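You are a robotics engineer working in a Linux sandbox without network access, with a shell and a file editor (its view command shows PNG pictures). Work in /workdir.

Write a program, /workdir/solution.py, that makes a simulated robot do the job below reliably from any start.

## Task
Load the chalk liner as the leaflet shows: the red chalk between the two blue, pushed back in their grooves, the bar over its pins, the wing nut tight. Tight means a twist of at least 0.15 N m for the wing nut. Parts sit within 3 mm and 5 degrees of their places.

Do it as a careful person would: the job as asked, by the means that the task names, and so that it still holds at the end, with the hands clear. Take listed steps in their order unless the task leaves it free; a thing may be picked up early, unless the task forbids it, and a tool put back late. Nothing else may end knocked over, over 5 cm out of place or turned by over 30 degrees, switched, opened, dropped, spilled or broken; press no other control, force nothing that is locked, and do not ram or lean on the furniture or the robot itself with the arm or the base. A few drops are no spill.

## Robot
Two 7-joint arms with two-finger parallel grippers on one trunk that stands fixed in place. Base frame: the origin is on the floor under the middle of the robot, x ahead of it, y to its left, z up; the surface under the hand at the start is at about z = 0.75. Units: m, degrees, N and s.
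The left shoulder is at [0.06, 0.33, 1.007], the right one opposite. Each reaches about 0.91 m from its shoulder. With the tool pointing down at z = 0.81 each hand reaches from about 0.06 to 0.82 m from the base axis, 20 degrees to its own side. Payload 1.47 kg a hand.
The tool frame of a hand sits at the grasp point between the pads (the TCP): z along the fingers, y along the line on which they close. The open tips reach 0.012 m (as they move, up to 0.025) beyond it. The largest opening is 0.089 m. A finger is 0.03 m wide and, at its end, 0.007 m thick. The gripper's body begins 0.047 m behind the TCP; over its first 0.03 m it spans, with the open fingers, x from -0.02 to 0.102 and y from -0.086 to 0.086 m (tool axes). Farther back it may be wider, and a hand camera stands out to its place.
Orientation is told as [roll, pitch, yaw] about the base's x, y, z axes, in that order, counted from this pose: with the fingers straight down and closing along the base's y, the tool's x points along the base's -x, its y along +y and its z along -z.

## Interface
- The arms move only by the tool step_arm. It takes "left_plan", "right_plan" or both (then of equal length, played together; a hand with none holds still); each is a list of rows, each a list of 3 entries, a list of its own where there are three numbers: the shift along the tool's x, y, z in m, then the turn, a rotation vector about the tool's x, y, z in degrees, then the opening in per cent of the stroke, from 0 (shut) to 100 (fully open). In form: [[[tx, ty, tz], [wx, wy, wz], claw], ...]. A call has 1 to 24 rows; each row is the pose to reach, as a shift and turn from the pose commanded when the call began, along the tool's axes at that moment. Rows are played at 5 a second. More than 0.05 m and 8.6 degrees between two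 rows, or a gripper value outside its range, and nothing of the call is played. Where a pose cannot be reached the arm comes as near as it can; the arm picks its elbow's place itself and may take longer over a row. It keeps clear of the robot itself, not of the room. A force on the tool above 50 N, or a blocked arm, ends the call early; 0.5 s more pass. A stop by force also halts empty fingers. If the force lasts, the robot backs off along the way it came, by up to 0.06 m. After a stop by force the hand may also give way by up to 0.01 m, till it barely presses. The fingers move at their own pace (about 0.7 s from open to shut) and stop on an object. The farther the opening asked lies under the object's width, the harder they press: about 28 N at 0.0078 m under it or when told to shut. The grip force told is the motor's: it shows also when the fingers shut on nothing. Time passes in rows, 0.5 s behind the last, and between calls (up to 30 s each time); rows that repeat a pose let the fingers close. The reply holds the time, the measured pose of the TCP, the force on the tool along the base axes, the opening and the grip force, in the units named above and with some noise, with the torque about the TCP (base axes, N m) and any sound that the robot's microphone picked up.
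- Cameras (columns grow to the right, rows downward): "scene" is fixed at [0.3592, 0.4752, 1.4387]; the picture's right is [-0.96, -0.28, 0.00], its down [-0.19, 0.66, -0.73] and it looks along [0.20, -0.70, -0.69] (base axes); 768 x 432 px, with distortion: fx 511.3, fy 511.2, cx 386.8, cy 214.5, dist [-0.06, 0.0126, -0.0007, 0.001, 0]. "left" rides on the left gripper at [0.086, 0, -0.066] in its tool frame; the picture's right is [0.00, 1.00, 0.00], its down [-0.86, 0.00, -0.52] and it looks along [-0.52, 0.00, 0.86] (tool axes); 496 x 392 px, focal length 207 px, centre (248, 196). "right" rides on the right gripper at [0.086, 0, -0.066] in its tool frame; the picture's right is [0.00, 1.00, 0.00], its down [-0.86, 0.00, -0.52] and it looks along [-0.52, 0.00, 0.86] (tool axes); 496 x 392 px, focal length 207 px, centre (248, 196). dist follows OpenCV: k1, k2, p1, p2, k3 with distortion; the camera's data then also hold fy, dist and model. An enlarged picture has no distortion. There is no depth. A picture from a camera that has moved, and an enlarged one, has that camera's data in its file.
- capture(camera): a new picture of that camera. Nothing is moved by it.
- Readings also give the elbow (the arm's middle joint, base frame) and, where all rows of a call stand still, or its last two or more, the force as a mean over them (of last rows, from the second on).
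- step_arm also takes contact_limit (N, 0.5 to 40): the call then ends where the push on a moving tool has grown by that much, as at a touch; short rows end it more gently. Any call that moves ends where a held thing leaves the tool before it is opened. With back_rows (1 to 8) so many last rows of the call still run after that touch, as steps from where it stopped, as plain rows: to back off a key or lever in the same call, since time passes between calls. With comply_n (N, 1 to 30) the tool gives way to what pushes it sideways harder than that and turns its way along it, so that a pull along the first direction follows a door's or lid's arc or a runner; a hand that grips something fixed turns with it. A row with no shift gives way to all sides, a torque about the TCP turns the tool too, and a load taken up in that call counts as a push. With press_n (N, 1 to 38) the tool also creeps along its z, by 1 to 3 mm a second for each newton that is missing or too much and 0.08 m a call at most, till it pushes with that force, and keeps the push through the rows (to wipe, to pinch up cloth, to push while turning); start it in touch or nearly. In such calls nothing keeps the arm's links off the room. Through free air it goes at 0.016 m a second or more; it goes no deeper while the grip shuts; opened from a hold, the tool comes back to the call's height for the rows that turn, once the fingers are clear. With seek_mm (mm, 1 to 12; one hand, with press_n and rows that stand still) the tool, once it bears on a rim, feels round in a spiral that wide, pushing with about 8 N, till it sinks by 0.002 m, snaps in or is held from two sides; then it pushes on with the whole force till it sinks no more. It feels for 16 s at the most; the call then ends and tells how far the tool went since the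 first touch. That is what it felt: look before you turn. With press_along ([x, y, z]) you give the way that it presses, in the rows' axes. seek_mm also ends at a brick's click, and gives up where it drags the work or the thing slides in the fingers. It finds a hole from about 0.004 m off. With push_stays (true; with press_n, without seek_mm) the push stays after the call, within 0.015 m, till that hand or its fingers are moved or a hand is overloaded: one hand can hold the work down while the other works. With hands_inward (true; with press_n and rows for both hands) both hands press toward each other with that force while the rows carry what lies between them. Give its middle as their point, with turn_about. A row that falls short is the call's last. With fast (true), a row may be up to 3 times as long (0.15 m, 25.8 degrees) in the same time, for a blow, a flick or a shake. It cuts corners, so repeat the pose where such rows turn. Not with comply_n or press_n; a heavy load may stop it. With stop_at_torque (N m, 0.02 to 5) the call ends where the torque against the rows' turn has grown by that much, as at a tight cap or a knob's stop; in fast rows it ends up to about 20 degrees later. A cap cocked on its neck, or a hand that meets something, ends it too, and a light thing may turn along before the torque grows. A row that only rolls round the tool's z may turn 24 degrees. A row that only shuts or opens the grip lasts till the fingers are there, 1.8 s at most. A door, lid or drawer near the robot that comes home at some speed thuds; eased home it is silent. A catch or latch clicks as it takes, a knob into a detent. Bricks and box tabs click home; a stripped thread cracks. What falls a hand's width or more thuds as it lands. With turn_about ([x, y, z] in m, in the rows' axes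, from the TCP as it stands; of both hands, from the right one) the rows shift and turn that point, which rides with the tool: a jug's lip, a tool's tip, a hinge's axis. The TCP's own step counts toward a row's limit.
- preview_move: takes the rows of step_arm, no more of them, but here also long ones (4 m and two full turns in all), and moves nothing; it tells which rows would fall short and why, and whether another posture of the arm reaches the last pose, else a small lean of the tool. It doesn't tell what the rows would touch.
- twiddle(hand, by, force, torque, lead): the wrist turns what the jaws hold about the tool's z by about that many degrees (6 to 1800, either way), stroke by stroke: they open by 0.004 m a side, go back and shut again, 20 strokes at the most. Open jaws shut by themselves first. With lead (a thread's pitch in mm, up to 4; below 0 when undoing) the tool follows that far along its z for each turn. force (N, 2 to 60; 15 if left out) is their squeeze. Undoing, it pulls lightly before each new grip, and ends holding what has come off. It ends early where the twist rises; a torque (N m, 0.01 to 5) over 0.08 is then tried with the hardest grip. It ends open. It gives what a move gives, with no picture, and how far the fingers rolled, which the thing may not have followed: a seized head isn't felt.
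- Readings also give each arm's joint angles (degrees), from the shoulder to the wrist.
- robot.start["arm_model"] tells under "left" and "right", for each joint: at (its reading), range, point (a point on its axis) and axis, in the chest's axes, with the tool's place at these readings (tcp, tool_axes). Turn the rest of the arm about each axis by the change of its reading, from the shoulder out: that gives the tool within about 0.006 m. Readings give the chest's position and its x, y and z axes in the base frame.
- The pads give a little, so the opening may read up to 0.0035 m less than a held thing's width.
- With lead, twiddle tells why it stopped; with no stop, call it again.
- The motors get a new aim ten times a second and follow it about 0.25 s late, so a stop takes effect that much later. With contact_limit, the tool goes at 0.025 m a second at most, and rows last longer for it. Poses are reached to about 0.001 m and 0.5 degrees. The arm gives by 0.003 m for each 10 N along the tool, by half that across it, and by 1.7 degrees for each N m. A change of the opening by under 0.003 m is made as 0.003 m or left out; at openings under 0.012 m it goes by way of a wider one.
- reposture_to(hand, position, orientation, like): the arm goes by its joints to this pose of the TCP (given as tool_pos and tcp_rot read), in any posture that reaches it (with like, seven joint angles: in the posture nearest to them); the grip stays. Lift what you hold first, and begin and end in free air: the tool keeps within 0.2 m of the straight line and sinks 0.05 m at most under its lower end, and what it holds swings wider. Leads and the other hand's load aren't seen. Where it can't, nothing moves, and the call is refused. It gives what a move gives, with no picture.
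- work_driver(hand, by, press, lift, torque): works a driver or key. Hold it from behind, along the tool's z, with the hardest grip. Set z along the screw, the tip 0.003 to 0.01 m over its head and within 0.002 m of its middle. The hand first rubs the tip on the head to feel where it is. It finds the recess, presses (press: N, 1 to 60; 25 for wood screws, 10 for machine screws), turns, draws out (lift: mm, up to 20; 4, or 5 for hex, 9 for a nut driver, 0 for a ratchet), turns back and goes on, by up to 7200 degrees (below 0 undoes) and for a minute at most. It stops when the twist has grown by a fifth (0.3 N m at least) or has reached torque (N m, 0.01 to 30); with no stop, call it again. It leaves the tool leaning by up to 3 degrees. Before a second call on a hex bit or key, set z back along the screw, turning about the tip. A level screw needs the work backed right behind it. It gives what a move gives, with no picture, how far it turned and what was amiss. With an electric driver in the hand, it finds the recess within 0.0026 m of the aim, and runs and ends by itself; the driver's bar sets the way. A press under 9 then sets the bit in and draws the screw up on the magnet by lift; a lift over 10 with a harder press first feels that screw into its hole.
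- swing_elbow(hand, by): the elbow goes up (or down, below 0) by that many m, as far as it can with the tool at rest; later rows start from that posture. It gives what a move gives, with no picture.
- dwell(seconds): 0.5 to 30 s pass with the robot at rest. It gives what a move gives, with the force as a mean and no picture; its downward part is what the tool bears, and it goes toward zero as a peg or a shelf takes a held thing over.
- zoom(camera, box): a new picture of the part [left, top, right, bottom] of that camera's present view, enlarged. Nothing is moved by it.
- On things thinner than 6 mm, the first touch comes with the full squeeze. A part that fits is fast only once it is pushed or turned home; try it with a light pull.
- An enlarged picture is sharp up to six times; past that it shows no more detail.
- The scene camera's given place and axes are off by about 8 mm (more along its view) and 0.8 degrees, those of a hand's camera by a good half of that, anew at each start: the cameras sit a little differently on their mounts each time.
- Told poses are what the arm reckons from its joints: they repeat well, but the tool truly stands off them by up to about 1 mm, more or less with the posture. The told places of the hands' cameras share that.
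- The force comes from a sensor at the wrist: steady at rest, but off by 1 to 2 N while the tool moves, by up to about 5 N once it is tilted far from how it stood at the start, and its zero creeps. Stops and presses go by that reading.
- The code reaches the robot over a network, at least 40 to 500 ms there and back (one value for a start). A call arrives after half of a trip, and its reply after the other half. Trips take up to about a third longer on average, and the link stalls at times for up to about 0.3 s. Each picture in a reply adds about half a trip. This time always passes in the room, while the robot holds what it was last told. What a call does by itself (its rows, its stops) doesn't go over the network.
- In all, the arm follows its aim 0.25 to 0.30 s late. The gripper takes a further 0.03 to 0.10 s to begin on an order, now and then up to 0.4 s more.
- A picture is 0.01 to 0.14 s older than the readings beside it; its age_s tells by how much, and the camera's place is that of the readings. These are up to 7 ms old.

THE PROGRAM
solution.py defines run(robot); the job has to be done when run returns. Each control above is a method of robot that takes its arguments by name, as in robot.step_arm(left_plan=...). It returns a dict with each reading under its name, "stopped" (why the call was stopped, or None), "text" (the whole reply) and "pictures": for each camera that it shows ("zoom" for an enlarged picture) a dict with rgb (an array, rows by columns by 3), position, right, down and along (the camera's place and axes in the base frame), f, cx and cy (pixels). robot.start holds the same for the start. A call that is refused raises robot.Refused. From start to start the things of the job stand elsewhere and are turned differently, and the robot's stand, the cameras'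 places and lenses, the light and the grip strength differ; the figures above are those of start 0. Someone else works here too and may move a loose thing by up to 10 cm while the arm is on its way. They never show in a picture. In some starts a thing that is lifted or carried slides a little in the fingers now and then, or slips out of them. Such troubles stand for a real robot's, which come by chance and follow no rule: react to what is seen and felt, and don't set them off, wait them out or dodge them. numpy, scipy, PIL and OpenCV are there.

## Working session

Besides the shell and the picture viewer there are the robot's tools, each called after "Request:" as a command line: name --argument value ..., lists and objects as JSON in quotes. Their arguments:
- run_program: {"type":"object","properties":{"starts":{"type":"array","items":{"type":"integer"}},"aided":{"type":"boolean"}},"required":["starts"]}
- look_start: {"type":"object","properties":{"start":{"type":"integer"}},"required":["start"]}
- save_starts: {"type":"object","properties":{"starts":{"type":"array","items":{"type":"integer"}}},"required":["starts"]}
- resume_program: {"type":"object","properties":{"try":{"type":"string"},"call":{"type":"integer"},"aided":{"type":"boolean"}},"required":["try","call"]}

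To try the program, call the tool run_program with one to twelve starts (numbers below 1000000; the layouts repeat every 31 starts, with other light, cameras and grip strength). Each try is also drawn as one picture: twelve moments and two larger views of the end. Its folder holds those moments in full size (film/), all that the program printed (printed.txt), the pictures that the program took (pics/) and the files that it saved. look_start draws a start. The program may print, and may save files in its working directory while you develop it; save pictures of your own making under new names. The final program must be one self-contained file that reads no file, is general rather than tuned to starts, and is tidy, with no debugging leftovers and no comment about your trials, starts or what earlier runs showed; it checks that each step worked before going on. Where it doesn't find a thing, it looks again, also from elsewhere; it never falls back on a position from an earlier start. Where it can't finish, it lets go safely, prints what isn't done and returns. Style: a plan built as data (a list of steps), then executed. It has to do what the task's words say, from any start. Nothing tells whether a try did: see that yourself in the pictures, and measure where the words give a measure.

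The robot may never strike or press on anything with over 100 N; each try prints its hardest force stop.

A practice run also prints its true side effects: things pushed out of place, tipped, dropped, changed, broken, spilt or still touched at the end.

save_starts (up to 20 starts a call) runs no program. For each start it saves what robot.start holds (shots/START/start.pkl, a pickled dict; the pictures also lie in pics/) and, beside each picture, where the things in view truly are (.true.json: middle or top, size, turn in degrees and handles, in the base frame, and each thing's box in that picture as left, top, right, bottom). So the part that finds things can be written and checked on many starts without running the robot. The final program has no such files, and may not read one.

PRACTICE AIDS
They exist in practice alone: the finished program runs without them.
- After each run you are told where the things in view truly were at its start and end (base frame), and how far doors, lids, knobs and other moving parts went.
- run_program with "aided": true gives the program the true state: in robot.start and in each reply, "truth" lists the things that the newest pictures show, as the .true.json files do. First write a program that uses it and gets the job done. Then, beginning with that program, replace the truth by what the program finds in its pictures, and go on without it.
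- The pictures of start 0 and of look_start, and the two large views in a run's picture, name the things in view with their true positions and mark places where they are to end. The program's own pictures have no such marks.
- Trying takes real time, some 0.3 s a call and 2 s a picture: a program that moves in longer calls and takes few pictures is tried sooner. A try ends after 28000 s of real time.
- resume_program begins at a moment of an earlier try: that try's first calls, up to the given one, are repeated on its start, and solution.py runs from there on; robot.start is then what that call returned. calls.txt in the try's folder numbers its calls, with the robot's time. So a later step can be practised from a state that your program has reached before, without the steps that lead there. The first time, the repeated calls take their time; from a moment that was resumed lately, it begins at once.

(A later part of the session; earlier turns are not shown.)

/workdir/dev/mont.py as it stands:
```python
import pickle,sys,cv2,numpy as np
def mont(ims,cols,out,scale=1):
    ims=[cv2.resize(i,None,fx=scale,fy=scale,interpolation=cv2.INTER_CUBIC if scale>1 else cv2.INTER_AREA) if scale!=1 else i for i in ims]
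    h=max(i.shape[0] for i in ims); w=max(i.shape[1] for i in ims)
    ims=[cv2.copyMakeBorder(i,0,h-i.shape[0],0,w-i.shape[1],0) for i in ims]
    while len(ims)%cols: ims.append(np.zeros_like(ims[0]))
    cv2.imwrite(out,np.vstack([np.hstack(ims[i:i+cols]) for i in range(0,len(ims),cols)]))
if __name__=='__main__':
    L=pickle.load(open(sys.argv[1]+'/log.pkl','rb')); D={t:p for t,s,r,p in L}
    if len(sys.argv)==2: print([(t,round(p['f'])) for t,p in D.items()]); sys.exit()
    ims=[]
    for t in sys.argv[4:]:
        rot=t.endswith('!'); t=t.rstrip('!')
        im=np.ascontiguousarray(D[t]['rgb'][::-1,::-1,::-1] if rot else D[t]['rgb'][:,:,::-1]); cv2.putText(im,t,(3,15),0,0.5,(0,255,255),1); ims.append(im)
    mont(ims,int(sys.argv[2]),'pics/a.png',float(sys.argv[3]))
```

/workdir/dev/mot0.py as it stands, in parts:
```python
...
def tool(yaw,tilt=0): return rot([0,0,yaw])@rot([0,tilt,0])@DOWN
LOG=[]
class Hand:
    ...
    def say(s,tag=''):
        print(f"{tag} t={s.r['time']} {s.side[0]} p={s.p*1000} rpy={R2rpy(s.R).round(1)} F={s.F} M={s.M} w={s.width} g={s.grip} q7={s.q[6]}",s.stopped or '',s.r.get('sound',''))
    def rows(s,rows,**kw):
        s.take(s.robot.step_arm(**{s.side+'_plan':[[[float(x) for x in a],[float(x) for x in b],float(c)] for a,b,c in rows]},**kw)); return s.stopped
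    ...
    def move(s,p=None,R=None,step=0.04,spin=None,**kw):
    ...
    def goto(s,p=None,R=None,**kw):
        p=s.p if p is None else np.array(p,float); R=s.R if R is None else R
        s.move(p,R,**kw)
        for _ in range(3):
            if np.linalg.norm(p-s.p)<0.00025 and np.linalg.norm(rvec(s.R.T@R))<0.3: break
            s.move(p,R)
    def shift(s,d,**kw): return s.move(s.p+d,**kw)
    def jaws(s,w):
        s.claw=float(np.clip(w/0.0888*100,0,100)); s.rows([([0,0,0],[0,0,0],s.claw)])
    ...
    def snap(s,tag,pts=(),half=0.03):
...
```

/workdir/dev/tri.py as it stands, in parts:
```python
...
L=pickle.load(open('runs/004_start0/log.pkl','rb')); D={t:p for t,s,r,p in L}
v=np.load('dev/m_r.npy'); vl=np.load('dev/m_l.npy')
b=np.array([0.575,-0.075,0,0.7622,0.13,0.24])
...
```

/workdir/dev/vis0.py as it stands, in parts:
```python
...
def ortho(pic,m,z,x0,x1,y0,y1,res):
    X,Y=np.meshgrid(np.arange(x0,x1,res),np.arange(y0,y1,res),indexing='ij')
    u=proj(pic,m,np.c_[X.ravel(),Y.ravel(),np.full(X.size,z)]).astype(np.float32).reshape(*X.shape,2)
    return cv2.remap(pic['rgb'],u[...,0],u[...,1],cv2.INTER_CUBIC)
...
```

```bash
cd /workdir; rm pics/a.png; python3 dev/mont.py runs/005_start0 4 0.75 pre pre_z0 held held_z0 over down_z0 back_z0 done_z0
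```

```text
(no output)
```

View /workdir/pics/a.png

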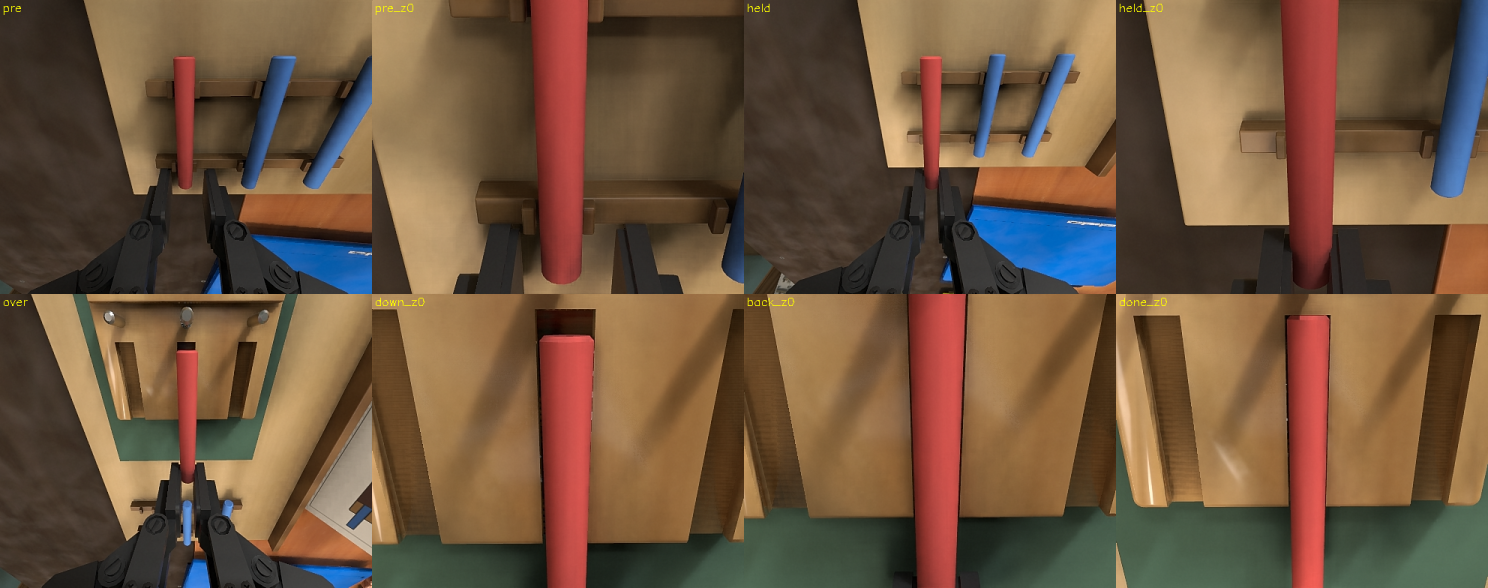

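```bash
cd /workdir; sed -i 's/        for _ in range(3):/        for _ in range(1):/' dev/mot0.py; python3 - <<'E'
s=open('dev/mot0.py').read()
s=s.replace("s.stopped or '',s.r.get('sound','')","(s.stopped or '')[:70],[l for l in s.r['text'].split('\\n') if ':' not in l[:24] and 'joints allow' not in l and 'stopped' not in l or 'sound' in l or 'hear' in l] or ''")
open('dev/mot0.py','w').write(s)
E
cat dev/mot0.py > solution.py; cat >> solution.py <<'E'
def run(robot):
    L=Hand(robot,'left'); R=Hand(robot,'right')
    L.move([0.40,0.30,1.05])
    R.claw=27
    R.move([0.531,-0.329,0.85],tool(-90))
    y=-0.075-0.062-0.044
    for xs,xg in ((0.531,0.575),(0.576,0.54),(0.621,0.61)):
        R.goto([xs,-0.329,0.82],tool(-90)); R.move([xs,-0.329,0.793],step=0.01); R.jaws(0.007); R.move([xs,-0.329,0.82],step=0.01)
        R.goto([xg,y-0.003,0.815],tool(-90)); R.move([xg,y-0.003,0.79],step=0.003,contact_limit=1.5); R.say('down'); R.move([xg,y,R.p[2]]); R.jaws(0.024); R.shift([0,0,0.03])
    R.snap('chalks')
    R.move([0.40,-0.35,0.95])
    L.claw=65
    L.goto([0.57,0.12,0.84],tool(0)); L.goto([0.57,0.12,0.7945],step=0.01); L.jaws(0.041); L.say('bar'); L.shift([0,0,0.05],step=0.01); L.snap('barheld',[L.p+[0,0,-0.016]],0.06)
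    L.goto([0.575,-0.05,0.835],tool(0)); L.snap('barnear',[[0.575,-0.075,0.79]],0.06)
    L.goto([0.575,-0.0975,0.828],tool(0)); L.say(); L.snap('barover',[[0.56,-0.09,0.795]],0.04)
    L.move([0.575,-0.0975,0.80],step=0.002,contact_limit=3); L.say('bar down'); L.snap('bardown',[[0.56,-0.09,0.795]],0.04)
    L.jaws(0.055); L.shift([0,0,0.05]); L.snap('bardone',[[0.575,-0.09,0.79]],0.06)
    L.claw=25
    L.goto([0.665,0.12,0.84],tool(90)); L.goto([0.665,0.12,0.7968],step=0.01); L.snap('nutpre',[[0.665,0.12,0.77]],0.025); L.jaws(0); L.say('nut'); L.shift([0,0,0.06],step=0.01); L.snap('nutheld',[L.p+[0,0,-0.025]],0.025)
    L.move([0.575,-0.088,0.86],tool(180)); L.goto([0.575,-0.088,0.84],tool(270)); L.say(); L.snap('nutover',[[0.575,-0.088,0.80]],0.025)
    L.move([0.575,-0.088,0.82],step=0.001,contact_limit=2); L.say('nut down'); L.snap('nutdown',[[0.575,-0.088,0.80]],0.025)
    for k in range(6):
        L.rows([([0,0,0],[0,0,10*(i+1)],0) for i in range(3)],press_n=3); L.say('turn')
    print(L.r['text'])
    L.snap('turned',[[0.575,-0.088,0.80]],0.025)
    L.jaws(0.045); L.shift([0,0,0.02]); L.snap('let',[[0.575,-0.088,0.80]],0.025)
    print(robot.capture(camera='left').get('truth'))
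E
```

```text
(no output)
```

Request:
run_program --starts '[0]' --aided true

```text
start 0: the program ran to its end; ended at 111 s after 92 calls; force stops 0; side effects: none; picture: runs/006_start0/film.png
truly, at the start (base frame, m): blue chalk middle [0.576, -0.285, 0.775], turned -90.0 degrees; red chalk middle [0.531, -0.285, 0.775], turned -90.0 degrees; blue chalk middle [0.621, -0.285, 0.775], turned -90.0 degrees; clamp bar middle [0.57, 0.12, 0.774], turned 180.0 degrees; wing nut middle [0.665, 0.12, 0.771], turned -90.0 degrees; liner holder middle [0.575, -0.058, 0.781], turned 180.0 degrees; liner parts board middle [0.595, -0.08, 0.764], turned -90.0 degrees
truly, at the end (base frame, m): blue chalk middle [0.54, -0.139, 0.775], turned -94.0 degrees; red chalk middle [0.554, 0.008, 0.778], turned -95.0 degrees; blue chalk middle [0.585, -0.145, 0.775], turned -95.0 degrees; clamp bar middle [0.571, 0.264, 0.774], turned 175.0 degrees; wing nut middle [0.666, 0.256, 0.771], turned -95.0 degrees; liner holder middle [0.561, 0.087, 0.781], turned 175.0 degrees; liner parts board middle [0.578, 0.063, 0.764], turned -95.0 degrees; liner leaflet middle [0.821, -0.067, 0.883], turned -90.0 degrees; stationery drawer middle [0.364, 0.0, 0.637], slid to 0.0 (shut 0.0, open 0.27); white-clipped folder middle [0.745, -0.545, 0.763], turned -98.0 degrees; manila folder cover middle [0.726, -0.57, 0.759], turned to -0.0 degrees (shut 0.0, open 182.0); white-clipped folder cover middle [0.739, -0.558, 0.766], turned to -0.0 degrees (shut 0.0, open 182.0); navy folder middle [0.732, -0.585, 0.752], turned -97.0 degrees
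truly, parts that move: white-clipped folder cover turns from 0 (shut) to 182 (open) degrees: -0 at the start, -0 to -0 on the way, -0 at the end; manila folder cover turns from 0 (shut) to 182 (open) degrees: -0 at the start, -0 to -0 on the way, -0 at the end; navy folder cover turns from 0 (shut) to 182 (open) degrees: -0 at the start, -0 to -0 on the way, -0 at the end; stationery drawer slides from 0 (shut) to 270 (open) mm: 0 at the start, 0 to 0 on the way, 0 at the end
8, -0.35, 0.951]
right_tcp_rot: [-0.2, 0.0, -89.8]
right_contact_force: [-0.1, -0.1, 0.0]
right_moment: [0.0, -0.01, 0.0]
right_width: 0.0235
right_gripper_force: 0.0
right_joint angles: [54.2, -38.5, -49.8, 141.0, -30.5, 69.4, -67.0]
right_elbow: [0.0011, -0.48, 1.257]
left joints allow a turn about the tool's z of: [140.0, -250.0]
chest position: [-0.0, -0.0, 1.0071]
chest axes: [[1.0, 0.0, 0.0], [0.0, 1.0, 0.0], [0.0, 0.0, 1.0]]
[{'name': 'blue chalk', 'centre': [0.54, -0.139, 0.775], 'size': [0.08, 0.01, 0.01], 'yaw': -94.0, 'tilt': 23, 'foot_top_z': [0.768, 0.782]}, {'name': 'red chalk', 'centre': [0.554, 0.008, 0.778], 'size': [0.08, 0.01, 0.01], 'yaw': -95.0, 'tilt': 9, 'foot_top_z': [0.773, 0.784]}, {'name': 'blue chalk', 'centre': [0.585, -0.145, 0.775], 'size': [0.08, 0.01, 0.01], 'yaw': -95.0, 'tilt': 9, 'foot_top_z': [0.769, 0.781]}, {'name': 'clamp bar', 'centre': [0.571, 0.264, 0.774], 'size': [0.1, 0.045, 0.008], 'yaw': 175.0, 'tilt': 0, 'foot_top_z': [0.77, 0.778]}, {'name': 'wing nut', 'centre': [0.666, 0.256, 0.771], 'size': [0.035, 0.012, 0.018], 'yaw': -95.0, 'tilt': 0, 'foot_top_z': [0.762, 0.779]}, {'name': 'liner holder', 'centre': [0.561, 0.087, 0.781], 'size': [0.1, 0.175, 0.036], 'yaw': 175.0, 'tilt': 0, 'foot_top_z': [0.763, 0.799]}, {'name': 'liner parts board', 'centre':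 [0.578, 0.063, 0.764], 'size': [0.54, 0.22, 0.028], 'yaw': -95.0, 'tilt': 0, 'foot_top_z': [0.75, 0.778]}, {'name': 'liner leaflet', 'centre': [0.821, -0.067, 0.883], 'size': [0.42, 0.193, 0.265], 'yaw': -90.0, 'tilt': 0, 'foot_top_z': [0.75, 1.015]}, {'name': 'stationery drawer', 'centre': [0.364, 0.0, 0.637], 'handles': [[0.195, 0.0, 0.659]], 'moves': 'slides', 'axis': [-1.0, 0.0, 0.0], 'now': 0.0, 'shut_open': [0.0, 0.27]}, {'name': 'white-clipped folder', 'centre': [0.745, -0.545, 0.763], 'size': [0.219, 0.35, 0.007], 'yaw': -98.0, 'tilt': 0, 'foot_top_z': [0.759, 0.766]}, {'name': 'manila folder cover', 'centre': [0.726, -0.57, 0.759], 'handles': [[0.64, -0.659, 0.759]], 'moves': 'turns', 'axis': [-0.99, 0.12, 0.0], 'pivot': [0.741, -0.467, 0.759], 'now': -0.0, 'shut_open': [0.0, 182.0]}, {'name': 'white-clipped folder cover', 'centre': [0.739, -0.558, 0.766], 'handles': [[0.643, -0.645, 0.766]], 'moves': 'turns', 'axis': [-0.99, 0.14, 0.0], 'pivot': [0.758, -0.458, 0.766], 'now': -0.0, 'shut_open': [0.0, 182.0]}, {'name': 'navy folder', 'centre': [0.732, -0.585, 0.752], 'size': [0.232, 0.335, 0.005], 'yaw': -97.0, 'tilt': 0, 'foot_top_z': [0.75, 0.755]}]
```

```bash
cd /workdir; head -n 14 runs/006_start0/printed.txt | cut -c1-230;  rm pics/a.png; python3 dev/mont.py runs/006_start0 4 0.75 barheld barnear_z0 barover_z0 bardown_z0 bardone_z0 nutpre_z0 nutheld_z0 nutover_z0 nutdown_z0 turned_z0 let_z0 let
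```

```text
down t=15.6 r p=[ 574.8 -184.2  796.3] rpy=[ -0.2  -0.5 -90. ] F=[-0.3  0.  -0.2] M=[-0.01 -0.04  0.01] w=0.0096 g=18.5 q7=-98.4 stopped in row 8 (right hand): the force on the tool changed by as muc 
down t=29.1 r p=[ 540.2 -183.4  795.8] rpy=[ -0.2   0.2 -90.2] F=[-0.2 -1.2 -5.3] M=[-0.07  0.03 -0.08] w=0.0173 g=27.8 q7=-97.1 stopped in row 9 (right hand): the force on the tool changed by as muc 
down t=46.1 r p=[ 609.7 -183.5  794.7] rpy=[ -0.1   0.3 -90. ] F=[0.  0.  0.3] M=[-0.01  0.01  0.  ] w=0.0077 g=0.1 q7=-98.6 stopped in row 9 (right hand): the force on the tool changed by as muc 
bar t=61.6 l p=[572.  118.1 803.8] rpy=[-0.  -0.1 -0.1] F=[ 0.1 -0.5  4.3] M=[0.01 0.02 0.  ] w=0.0408 g=0.3 q7=-160.2  
 t=69.4 l p=[574.7 -96.7 828.5] rpy=[-0.5 -0.1  0. ] F=[-0.1  0.1 -0.3] M=[ 0.   -0.02  0.  ] w=0.0408 g=0.0 q7=-141.2  
bar down t=73.5 l p=[575.5 -98.  804. ] rpy=[-0.5 -0.1  0. ] F=[-0.2  0.3  0.1] M=[-0.01 -0.03  0.  ] w=0.0408 g=0.2 q7=-141.0 stopped in row 15 (left hand): the force on the tool changed by as muc 
nut t=84.5 l p=[664.9 120.5 797. ] rpy=[-0.3 -0.2 90.3] F=[-0.1 -0.2 -0.1] M=[ 0.03 -0.01  0.  ] w=0.0 g=22.9 q7=-78.9  
 t=93.7 l p=[575.4 -88.  840.1] rpy=[ -0.1   0.2 -90.1] F=[-0.1  0.1 -0.1] M=[-0.01 -0.03  0.  ] w=0.0 g=22.7 q7=110.6  
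nut down t=99.6 l p=[575.8 -88.  820. ] rpy=[ -0.1   0.2 -90.1] F=[-0.3 -0.1 -0.1] M=[ 0.02 -0.04  0.  ] w=0.0 g=22.4 q7=110.2  
turn t=101.2 l p=[575.7 -87.8 816.3] rpy=[  -0.2    0.3 -120.2] F=[-0.1  0.   0. ] M=[ 0.02 -0.03 -0.01] w=0.0 g=22.6 q7=82.1  
turn t=102.4 l p=[574.9 -88.  812.1] rpy=[  -0.2   -0.1 -150.2] F=[ 0.  -0.1 -0.3] M=[0.02 0.   0.01] w=0.0 g=22.3 q7=54.2  
turn t=103.7 l p=[575.2 -88.1 807.3] rpy=[ -0.3  -0.1 179.8] F=[-0.4 -0.1 -0.3] M=[ 0.02 -0.05  0.  ] w=0.0 g=22.5 q7=26.5  
turn t=105.0 l p=[575.3 -88.  802.7] rpy=[  0.1  -0.1 149.9] F=[-0.6  0.1 -0.1] M=[-0.01 -0.09  0.  ] w=0.0 g=22.3 q7=-1.0  
turn t=106.2 l p=[575.4 -88.4 798.8] rpy=[  0.   -0.1 119.9] F=[-0.2  0.2 -0.1] M=[-0.03 -0.03  0.  ] w=0.0 g=22.0 q7=-28.3  
```

View /workdir/pics/a.png

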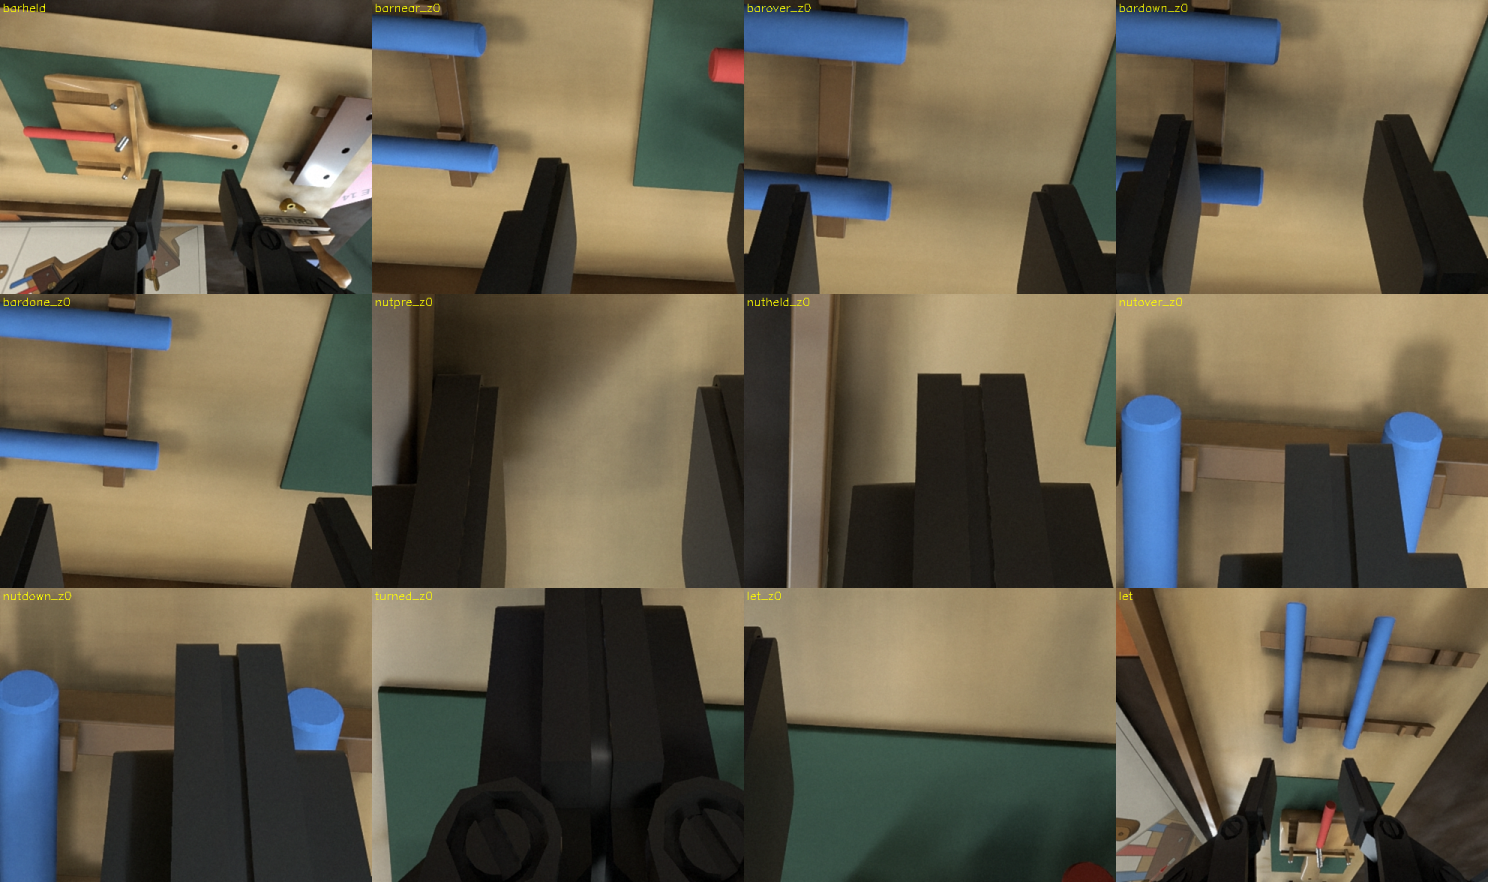

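```bash
cd /workdir; python3 - <<'E'
s=open('solution.py').read()
s=s.replace("-0.329","-0.3315").replace("0.062-0.044","0.062-0.0465").replace("R.jaws(0.007);","R.jaws(0.007); assert R.width<0.012;")
s=s.replace("    print(L.r['text'])\n","").replace("    print(robot.capture(camera='left').get('truth'))\n","")
open('solution.py','w').write(s)
E
```

```text
(no output)
```

Request:
run_program --starts '[0]' --aided true

```text
start 0: the program ran to its end; ended at 102 s after 90 calls; force stops 0; side effects: none; picture: runs/007_start0/film.png
truly, at the start (base frame, m): blue chalk middle [0.576, -0.285, 0.775], turned -90.0 degrees; red chalk middle [0.531, -0.285, 0.775], turned -90.0 degrees; blue chalk middle [0.621, -0.285, 0.775], turned -90.0 degrees; clamp bar middle [0.57, 0.12, 0.774], turned 180.0 degrees; wing nut middle [0.665, 0.12, 0.771], turned -90.0 degrees; liner holder middle [0.575, -0.058, 0.781], turned 180.0 degrees; liner parts board middle [0.595, -0.08, 0.764], turned -90.0 degrees
truly, at the end (base frame, m): blue chalk middle [0.541, -0.15, 0.778], turned -91.0 degrees; red chalk middle [0.576, -0.152, 0.778], turned -91.0 degrees; blue chalk middle [0.611, -0.141, 0.778], turned -91.0 degrees; clamp bar middle [0.576, -0.099, 0.788], turned 180.0 degrees; wing nut middle [0.576, -0.089, 0.806], turned -90.0 degrees; liner holder middle [0.577, -0.058, 0.781], turned 179.0 degrees; liner parts board middle [0.596, -0.08, 0.764], turned -90.0 degrees; liner leaflet middle [0.821, -0.067, 0.883], turned -90.0 degrees; stationery drawer middle [0.364, 0.0, 0.637], slid to 0.0 (shut 0.0, open 0.27); index card middle [0.66, 0.32, 0.751], turned -87.0 degrees; white-clipped folder middle [0.745, -0.545, 0.763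], turned -98.0 degrees; manila folder cover middle [0.726, -0.57, 0.759], turned to -0.0 degrees (shut 0.0, open 182.0); white-clipped folder cover middle [0.739, -0.558, 0.766], turned to -0.0 degrees (shut 0.0, open 182.0); navy folder middle [0.732, -0.585, 0.752], turned -97.0 degrees
truly, parts that move: white-clipped folder cover turns from 0 (shut) to 182 (open) degrees: -0 at the start, -0 to -0 on the way, -0 at the end; manila folder cover turns from 0 (shut) to 182 (open) degrees: -0 at the start, -0 to -0 on the way, -0 at the end; navy folder cover turns from 0 (shut) to 182 (open) degrees: -0 at the start, -0 to -0 on the way, -0 at the end; stationery drawer slides from 0 (shut) to 270 (open) mm: 0 at the start, 0 to 0 on the way, 0 at the end
down t=15.6 r p=[ 574.7 -186.7  794.5] rpy=[  0.   -0.1 -90. ] F=[-0.3  0.  -0.3] M=[-0.02 -0.05  0.  ] w=0.0096 g=17.9 q7=-99.2 stopped in row 9 (right hand): the force on the tool changed by as muc 
down t=29.2 r p=[ 540.1 -186.3  796.3] rpy=[ -0.1  -0.2 -89.7] F=[-0.1  0.  -0.1] M=[ 0.   -0.01  0.  ] w=0.0096 g=18.2 q7=-98.0 stopped in row 9 (right hand): the force on the tool changed by as muc 
down t=43.1 r p=[ 610.1 -187.   794.9] rpy=[ -0.3   0.2 -89.7] F=[-0.2  0.1  0. ] M=[-0.03 -0.02  0.  ] w=0.0096 g=17.7 q7=-99.5 stopped in row 9 (right hand): the force on the tool changed by as muc 
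bar t=58.0 l p=[569.8 120.  794.9] rpy=[-0.  -0.1 -0.1] F=[-0.1  0.1  0. ] M=[-0.01 -0.01 -0.01] w=0.0449 g=17.1 q7=-160.6  
 t=64.9 l p=[574.3 -96.9 828.6] rpy=[ 0.  -0.1  0. ] F=[ 0.   0.  -0.5] M=[ 0.   -0.01 -0.01] w=0.0449 g=16.9 q7=-141.2  
bar down t=68.3 l p=[575.1 -97.4 808.3] rpy=[ 0.  -0.1  0. ] F=[-0.2 -0.1  0.2] M=[ 0.01 -0.03  0.  ] w=0.0449 g=16.6 q7=-142.0 stopped in row 12 (left hand): the force on the tool changed by as muc 
nut t=79.2 l p=[664.9 120.2 796.6] rpy=[ 0.1 -0.4 90.1] F=[-0.2 -0.1 -0.1] M=[ 0.01 -0.03  0.  ] w=0.0029 g=25.7 q7=-80.8  
 t=88.6 l p=[574.8 -88.9 840.7] rpy=[  0.   -0.1 -89.9] F=[-0.3  0.  -0.2] M=[ 0.   -0.05  0.01] w=0.0029 g=25.7 q7=109.9  
nut down t=91.5 l p=[574.8 -88.4 832.3] rpy=[ -0.   -0.3 -89.9] F=[ 0.2  0.3 -0.3] M=[-0.09 -0.04  0.  ] w=0.0029 g=25.6 q7=109.5 stopped in row 10 (left hand): the force on the tool changed by as muc 
turn t=93.1 l p=[575.6 -88.4 831.8] rpy=[  -0.2   -0.2 -120.4] F=[-1.3  0.6  3.4] M=[-0.1   0.06  0.03] w=0.0029 g=25.1 q7=81.1  
turn t=94.3 l p=[575.5 -88.4 831.7] rpy=[  -0.3   -0.3 -150.3] F=[-0.9  0.5  2.2] M=[ 0.04 -0.05  0.  ] w=0.0029 g=25.3 q7=53.5  
turn t=95.6 l p=[575.5 -88.3 831.6] rpy=[  -0.3   -0.3 -179.9] F=[-0.7  0.5  2.7] M=[-0.01  0.    0.03] w=0.0029 g=25.4 q7=26.2  
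turn t=97.0 l p=[575.5 -88.1 831.5] rpy=[  0.   -0.2 149.7] F=[-0.4  0.5  2.4] M=[ 0.03 -0.01  0.02] w=0.0029 g=25.5 q7=-1.8  
turn t=98.2 l p=[575.6 -88.  831.5] rpy=[ -0.2  -0.3 120. ] F=[-0.2  0.3  2.5] M=[ 0.   -0.01  0.02] w=0.0029 g=25.4 q7=-28.8  
turn t=99.5 l p=[575.7 -88.  831.4] rpy=[-0.1 -0.3 90. ] F=[ 1.8 -0.1  1.8] M=[ 0.01 -0.09  0.02] w=0.0029 g=25.7 q7=-56.3
```

```bash
cd /workdir; rm pics/a.png; python3 dev/mont.py runs/007_start0 4 0.75 barheld barnear_z0 barover_z0 bardown_z0 bardone_z0 nutpre_z0 nutheld_z0 nutover_z0 nutdown_z0 turned_z0 let_z0 let; tail -n 22 runs/007_start0/calls.txt | tr '\n' ';'
```

```text
69 81.3 s capture;70 81.5 s zoom;71 84.6 s step_arm;72 87.7 s step_arm;73 88.6 s step_arm;74 88.7 s capture;75 88.8 s zoom;76 91.5 s step_arm;77 91.6 s capture;78 91.8 s zoom;79 93.1 s step_arm;80 94.3 s step_arm;81 95.6 s step_arm;82 97.0 s step_arm;83 98.2 s step_arm;84 99.5 s step_arm;85 99.6 s capture;86 99.8 s zoom;87 101.1 s step_arm;88 102.0 s step_arm;89 102.1 s capture;90 102.3 s zoom;
```

View /workdir/pics/a.png

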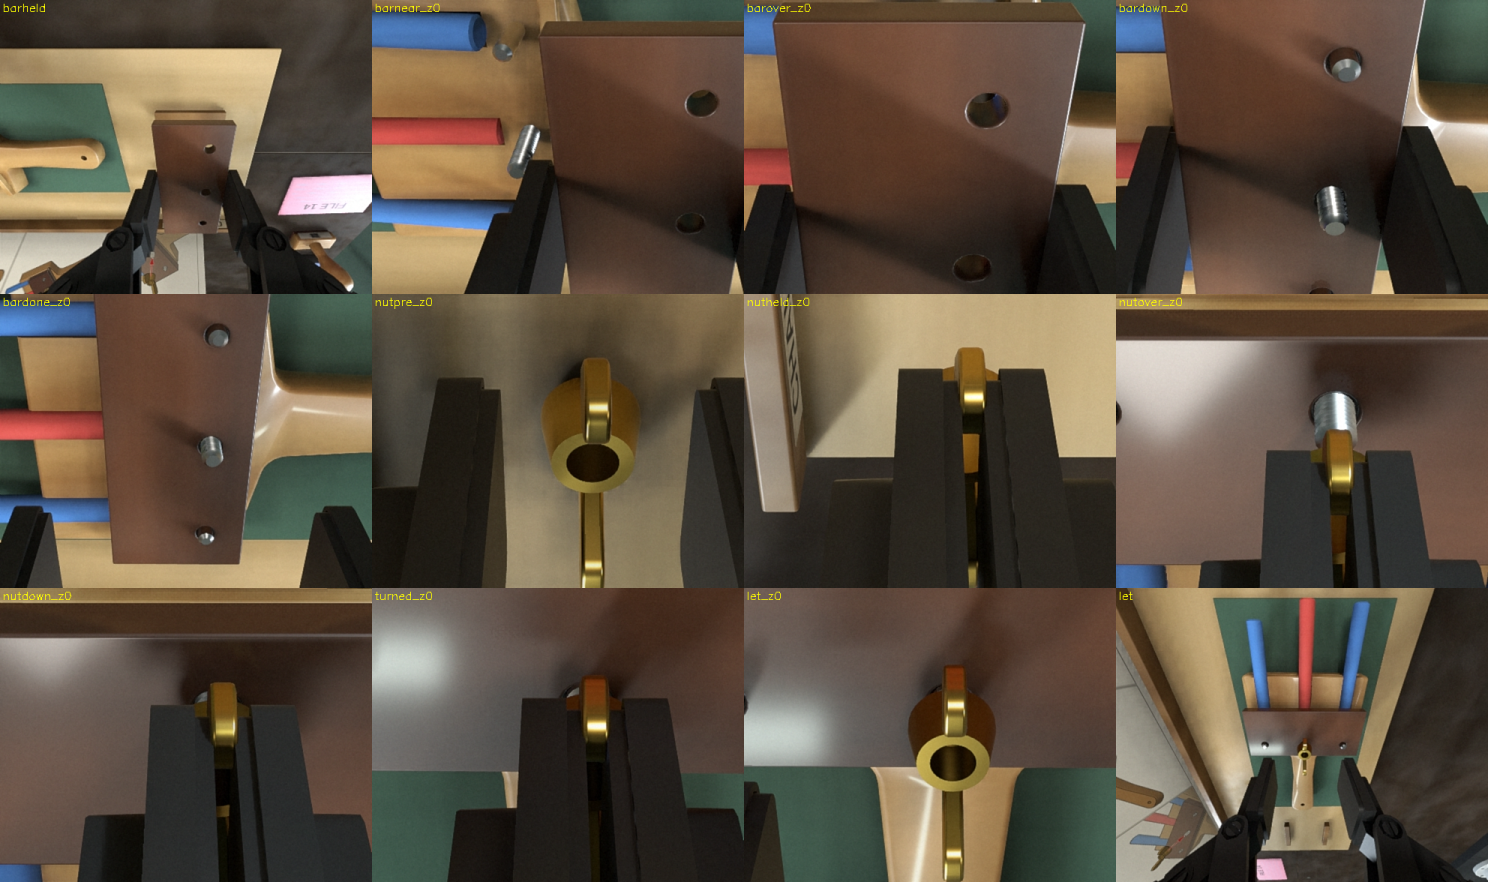

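```bash
cd /workdir; cat > dev/orth.py <<'E'
import sys; sys.path.insert(0,'dev')
from vis0 import *
from mont import mont
L=pickle.load(open(sys.argv[1]+'/log.pkl','rb')); ims=[]
M={'right':np.load('dev/m_r.npy')[:6],'left':np.load('dev/m_l.npy')[:6]}
for t,s,r,p in L:
    if t in sys.argv[2:]:
        im=np.ascontiguousarray(ortho(p,M[s],0.778,0.515,0.635,-0.21,-0.06,0.0005)[...,::-1])
        for y in (-0.177,-0.097): im[::3,int((y+0.21)/0.0005)]=(0,255,255)
        cv2.putText(im,t,(3,15),0,0.5,(0,255,255),1); ims.append(im)
mont(ims,5,'pics/a.png')
E
rm pics/a.png; python3 dev/orth.py runs/007_start0 chalks barheld barnear barover bardown bardone nutover nutdown turned let
```

```text
(no output)
```

View /workdir/pics/a.png

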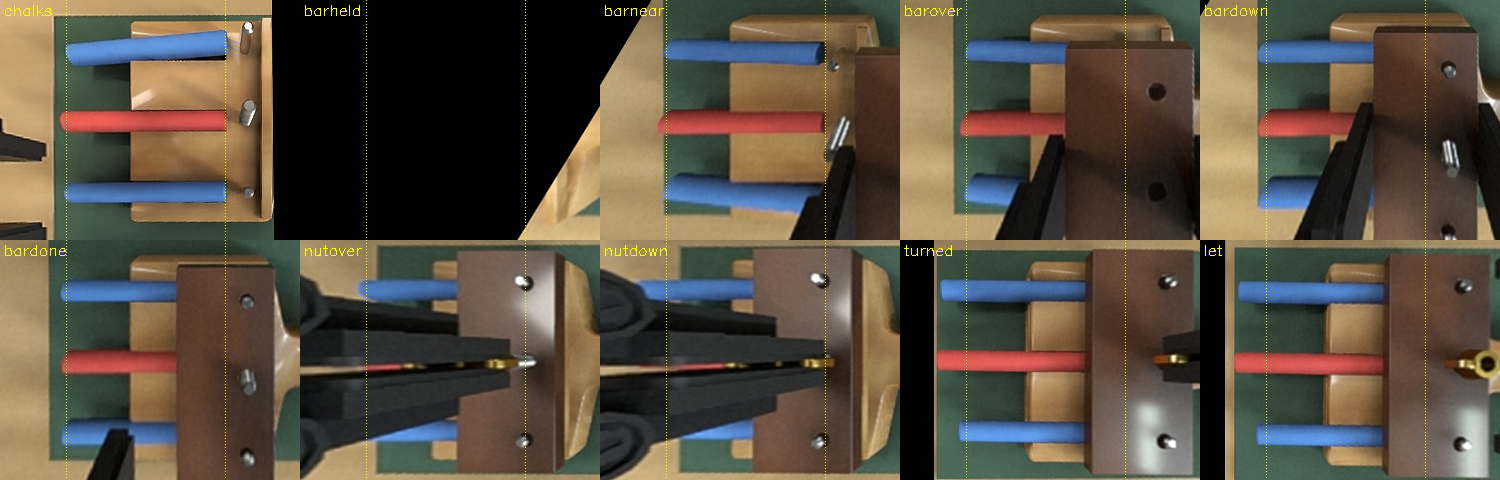

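```bash
cd /workdir; grep -n capture runs/007_start0/calls.txt | head -3; cat dev/mot0.py > solution.py; cat >> solution.py <<'E'
def run(robot):
    L=Hand(robot,'left'); R=Hand(robot,'right')
    R.move([0.49,-0.14,0.88],tool(-90)); R.claw=100
    R.move([0.49,-0.14,0.85],tool(0,-15)); R.move([0.495,-0.14,0.80],tool(0,-15))
    for k in range(16):
        r=robot.zoom(camera='right',box=[168,110,328,236]); LOG.append(('f%d'%k,'right',None,r['pictures']['zoom']))
        print([(t['centre'],t['tilt'],t['foot_top_z']) for t in r['truth'] if 'chalk' in t['name']])
        if k>7: robot.dwell(seconds=4)
    pickle.dump(LOG,open('log.pkl','wb'))
E
```

```text
36:36 46.2 s capture
44:44 59.9 s capture
48:48 62.8 s capture
```

Request:
resume_program --try "007_start0" --call 35 --aided true

```text
start 0: the program ran to its end; ended at 92 s after 27 calls; force stops 0; side effects: none; picture: runs/008_start0/film.png
truly, at the start (base frame, m): blue chalk middle [0.576, -0.285, 0.775], turned -90.0 degrees; red chalk middle [0.531, -0.285, 0.775], turned -90.0 degrees; blue chalk middle [0.621, -0.285, 0.775], turned -90.0 degrees; clamp bar middle [0.57, 0.12, 0.774], turned 180.0 degrees; wing nut middle [0.665, 0.12, 0.771], turned -90.0 degrees; liner holder middle [0.575, -0.058, 0.781], turned 180.0 degrees; liner parts board middle [0.595, -0.08, 0.764], turned -90.0 degrees
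truly, at the end (base frame, m): blue chalk middle [0.54, -0.137, 0.779], turned -89.0 degrees; red chalk middle [0.576, -0.137, 0.778], turned -90.0 degrees; blue chalk middle [0.611, -0.137, 0.779], turned -89.0 degrees; clamp bar middle [0.57, 0.12, 0.774], turned -180.0 degrees; wing nut middle [0.665, 0.12, 0.771], turned -90.0 degrees; liner holder middle [0.575, -0.057, 0.781], turned -180.0 degrees; liner parts board middle [0.596, -0.08, 0.764], turned -90.0 degrees; liner leaflet middle [0.821, -0.067, 0.883], turned -90.0 degrees; index card middle [0.66, 0.32, 0.751], turned -87.0 degrees
truly, parts that move: white-clipped folder cover turns from 0 (shut) to 182 (open) degrees: -0 at the start, -0 to -0 on the way, -0 at the end; manila folder cover turns from 0 (shut) to 182 (open) degrees: -0 at the start, -0 to -0 on the way, -0 at the end; navy folder cover turns from 0 (shut) to 182 (open) degrees: -0 at the start, -0 to -0 on the way, -0 at the end; stationery drawer slides from 0 (shut) to 270 (open) mm: 0 at the start, 0 to 0 on the way, 0 at the end
[([0.54, -0.137, 0.779], 13, [0.769, 0.79]), ([0.576, -0.137, 0.778], 9, [0.773, 0.784]), ([0.611, -0.137, 0.779], 10, [0.77, 0.789])]
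[([0.54, -0.137, 0.779], 13, [0.769, 0.79]), ([0.576, -0.137, 0.778], 9, [0.773, 0.784]), ([0.611, -0.137, 0.779], 10, [0.77, 0.789])]
[([0.54, -0.137, 0.779], 13, [0.769, 0.79]), ([0.576, -0.137, 0.778], 9, [0.773, 0.784]), ([0.611, -0.137, 0.779], 10, [0.77, 0.789])]
[([0.54, -0.137, 0.779], 13, [0.769, 0.79]), ([0.576, -0.137, 0.778], 9, [0.773, 0.784]), ([0.611, -0.137, 0.779], 10, [0.77, 0.789])]
[([0.54, -0.137, 0.779], 13, [0.769, 0.79]), ([0.576, -0.137, 0.778], 9, [0.773, 0.784]), ([0.611, -0.137, 0.779], 10, [0.77, 0.789])]
[([0.54, -0.137, 0.779], 13, [0.769, 0.79]), ([0.576, -0.137, 0.778], 9, [0.773, 0.784]), ([0.611, -0.137, 0.779], 10, [0.77, 0.789])]
[([0.54, -0.137, 0.779], 13, [0.769, 0.79]), ([0.576, -0.137, 0.778], 9, [0.773, 0.784]), ([0.611, -0.137, 0.779], 10, [0.77, 0.789])]
[([0.54, -0.137, 0.779], 13, [0.769, 0.79]), ([0.576, -0.137, 0.778], 9, [0.773, 0.784]), ([0.611, -0.137, 0.779], 10, [0.77, 0.789])]
[([0.54, -0.137, 0.779], 13, [0.769, 0.79]), ([0.576, -0.137, 0.778], 9, [0.773, 0.784]), ([0.611, -0.137, 0.779], 10, [0.77, 0.789])]
[([0.54, -0.137, 0.779], 13, [0.769, 0.79]), ([0.576, -0.137, 0.778], 9, [0.773, 0.784]), ([0.611, -0.137, 0.779], 10, [0.77, 0.789])]
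[([0.54, -0.137, 0.779], 13, [0.769, 0.79]), ([0.576, -0.137, 0.778], 9, [0.773, 0.784]), ([0.611, -0.137, 0.779], 10, [0.77, 0.789])]
[([0.54, -0.137, 0.779], 13, [0.769, 0.79]), ([0.576, -0.137, 0.778], 9, [0.773, 0.784]), ([0.611, -0.137, 0.779], 10, [0.77, 0.789])]
[([0.54, -0.137, 0.779], 13, [0.769, 0.79]), ([0.576, -0.137, 0.778], 9, [0.773, 0.784]), ([0.611, -0.137, 0.779], 10, [0.77, 0.789])]
[([0.54, -0.137, 0.779], 13, [0.769, 0.79]), ([0.576, -0.137, 0.778], 9, [0.773, 0.784]), ([0.611, -0.137, 0.779], 10, [0.77, 0.789])]
[([0.54, -0.137, 0.779], 13, [0.769, 0.79]), ([0.576, -0.137, 0.778], 9, [0.773, 0.784]), ([0.611, -0.137, 0.779], 10, [0.77, 0.789])]
[([0.54, -0.137, 0.779], 13, [0.769, 0.79]), ([0.576, -0.137, 0.778], 9, [0.773, 0.784]), ([0.611, -0.137, 0.779], 10, [0.77, 0.789])]
```

```bash
cd /workdir; d=$(ls -d runs/* | tail -1); echo $d; rm pics/a.png; python3 dev/mont.py $d 4 0.6 'f0!' 'f1!' 'f2!' 'f3!' 'f4!' 'f5!' 'f9!' 'f15!'
```

```text
runs/008_start0
```

View /workdir/pics/a.png

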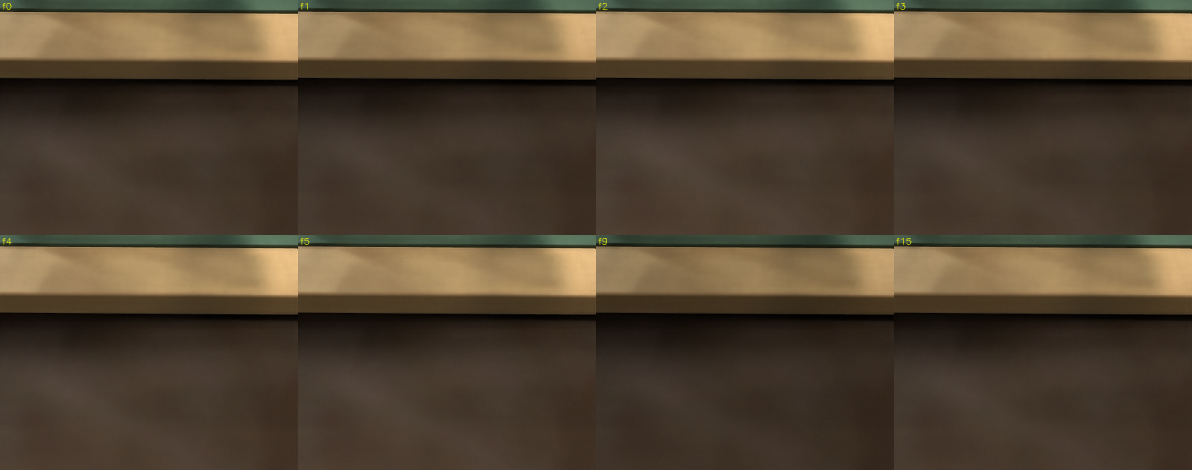

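```bash
cd /workdir; cat >> dev/mot0.py <<'E'
def truth(robot,tag,cam='scene'):
    T=robot.capture(camera=cam)['truth']
    print(tag,' | '.join(f"{t['name'].split()[-1]} {[round(c*1000) for c in t['centre']]} {t['yaw']:.0f} {round(t['foot_top_z'][0]*1000)}-{round(t['foot_top_z'][1]*1000)}" for t in T if any(k in t['name'] for k in ('chalk','clamp','wing','holder'))))
E
cat dev/mot0.py > solution.py; cat >> solution.py <<'E'
def run(robot):
    L=Hand(robot,'left'); R=Hand(robot,'right')
    L.move([0.40,0.30,1.05])
    R.claw=27
    R.move([0.531,-0.3315,0.85],tool(-90))
    y=-0.075-0.062-0.0465
    for xs,xg in ((0.531,0.575),(0.576,0.54),(0.621,0.61)):
        R.goto([xs,-0.3315,0.82],tool(-90)); R.move([xs,-0.3315,0.793],step=0.01); R.jaws(0.007); assert R.width<0.012; dz=R.p[2]-0.775; R.move([xs,-0.3315,0.82],step=0.01)
        R.goto([xg,y-0.004,0.81],tool(-90)); R.move([xg,y-0.004,0.7785+dz],step=0.003); R.say('down'); R.move([xg,y+0.0005,R.p[2]]); R.jaws(0.024); R.shift([0,0,0.03])
    truth(robot,'chalks')
    R.move([0.40,-0.35,0.95])
    L.claw=65
    L.goto([0.57,0.12,0.84],tool(0)); L.goto([0.57,0.12,0.7965],step=0.01); L.jaws(0.041); L.shift([0,0,0.05],step=0.01)
    L.goto([0.575,-0.0975,0.828],tool(0)); truth(robot,'barover')
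    L.move([0.575,-0.0975,0.80],step=0.002,contact_limit=3); L.say('bar down')
    L.jaws(0.055); L.shift([0,0,0.05]); truth(robot,'bardone')
    robot.dwell(seconds=15); truth(robot,'waited')
    L.claw=25
    L.goto([0.665,0.12,0.84],tool(90)); L.goto([0.665,0.12,0.7968],step=0.01); L.jaws(0); L.shift([0,0,0.06],step=0.01)
    L.move([0.575,-0.088,0.86],tool(180)); L.goto([0.575,-0.088,0.84],tool(270)); truth(robot,'nutover')
    L.move([0.575,-0.088,0.82],step=0.001,contact_limit=2); L.say('nut down'); truth(robot,'nutdown')
    for k in range(16):
        L.rows([([0,0,0],[0,0,20*(i+1)],0) for i in range(9)],press_n=3,stop_at_torque=0.12); L.say('turn')
        if L.stopped: break
        p=L.p.copy(); L.jaws(0.044)
        if k%2==0: truth(robot,'  stroke %d'%k)
        L.rows([([0,0,0],[0,0,-20*(i+1)],L.claw) for i in range(9)]); L.jaws(0); L.say('  shut')
    truth(robot,'end')
E
```

```text
(no output)
```

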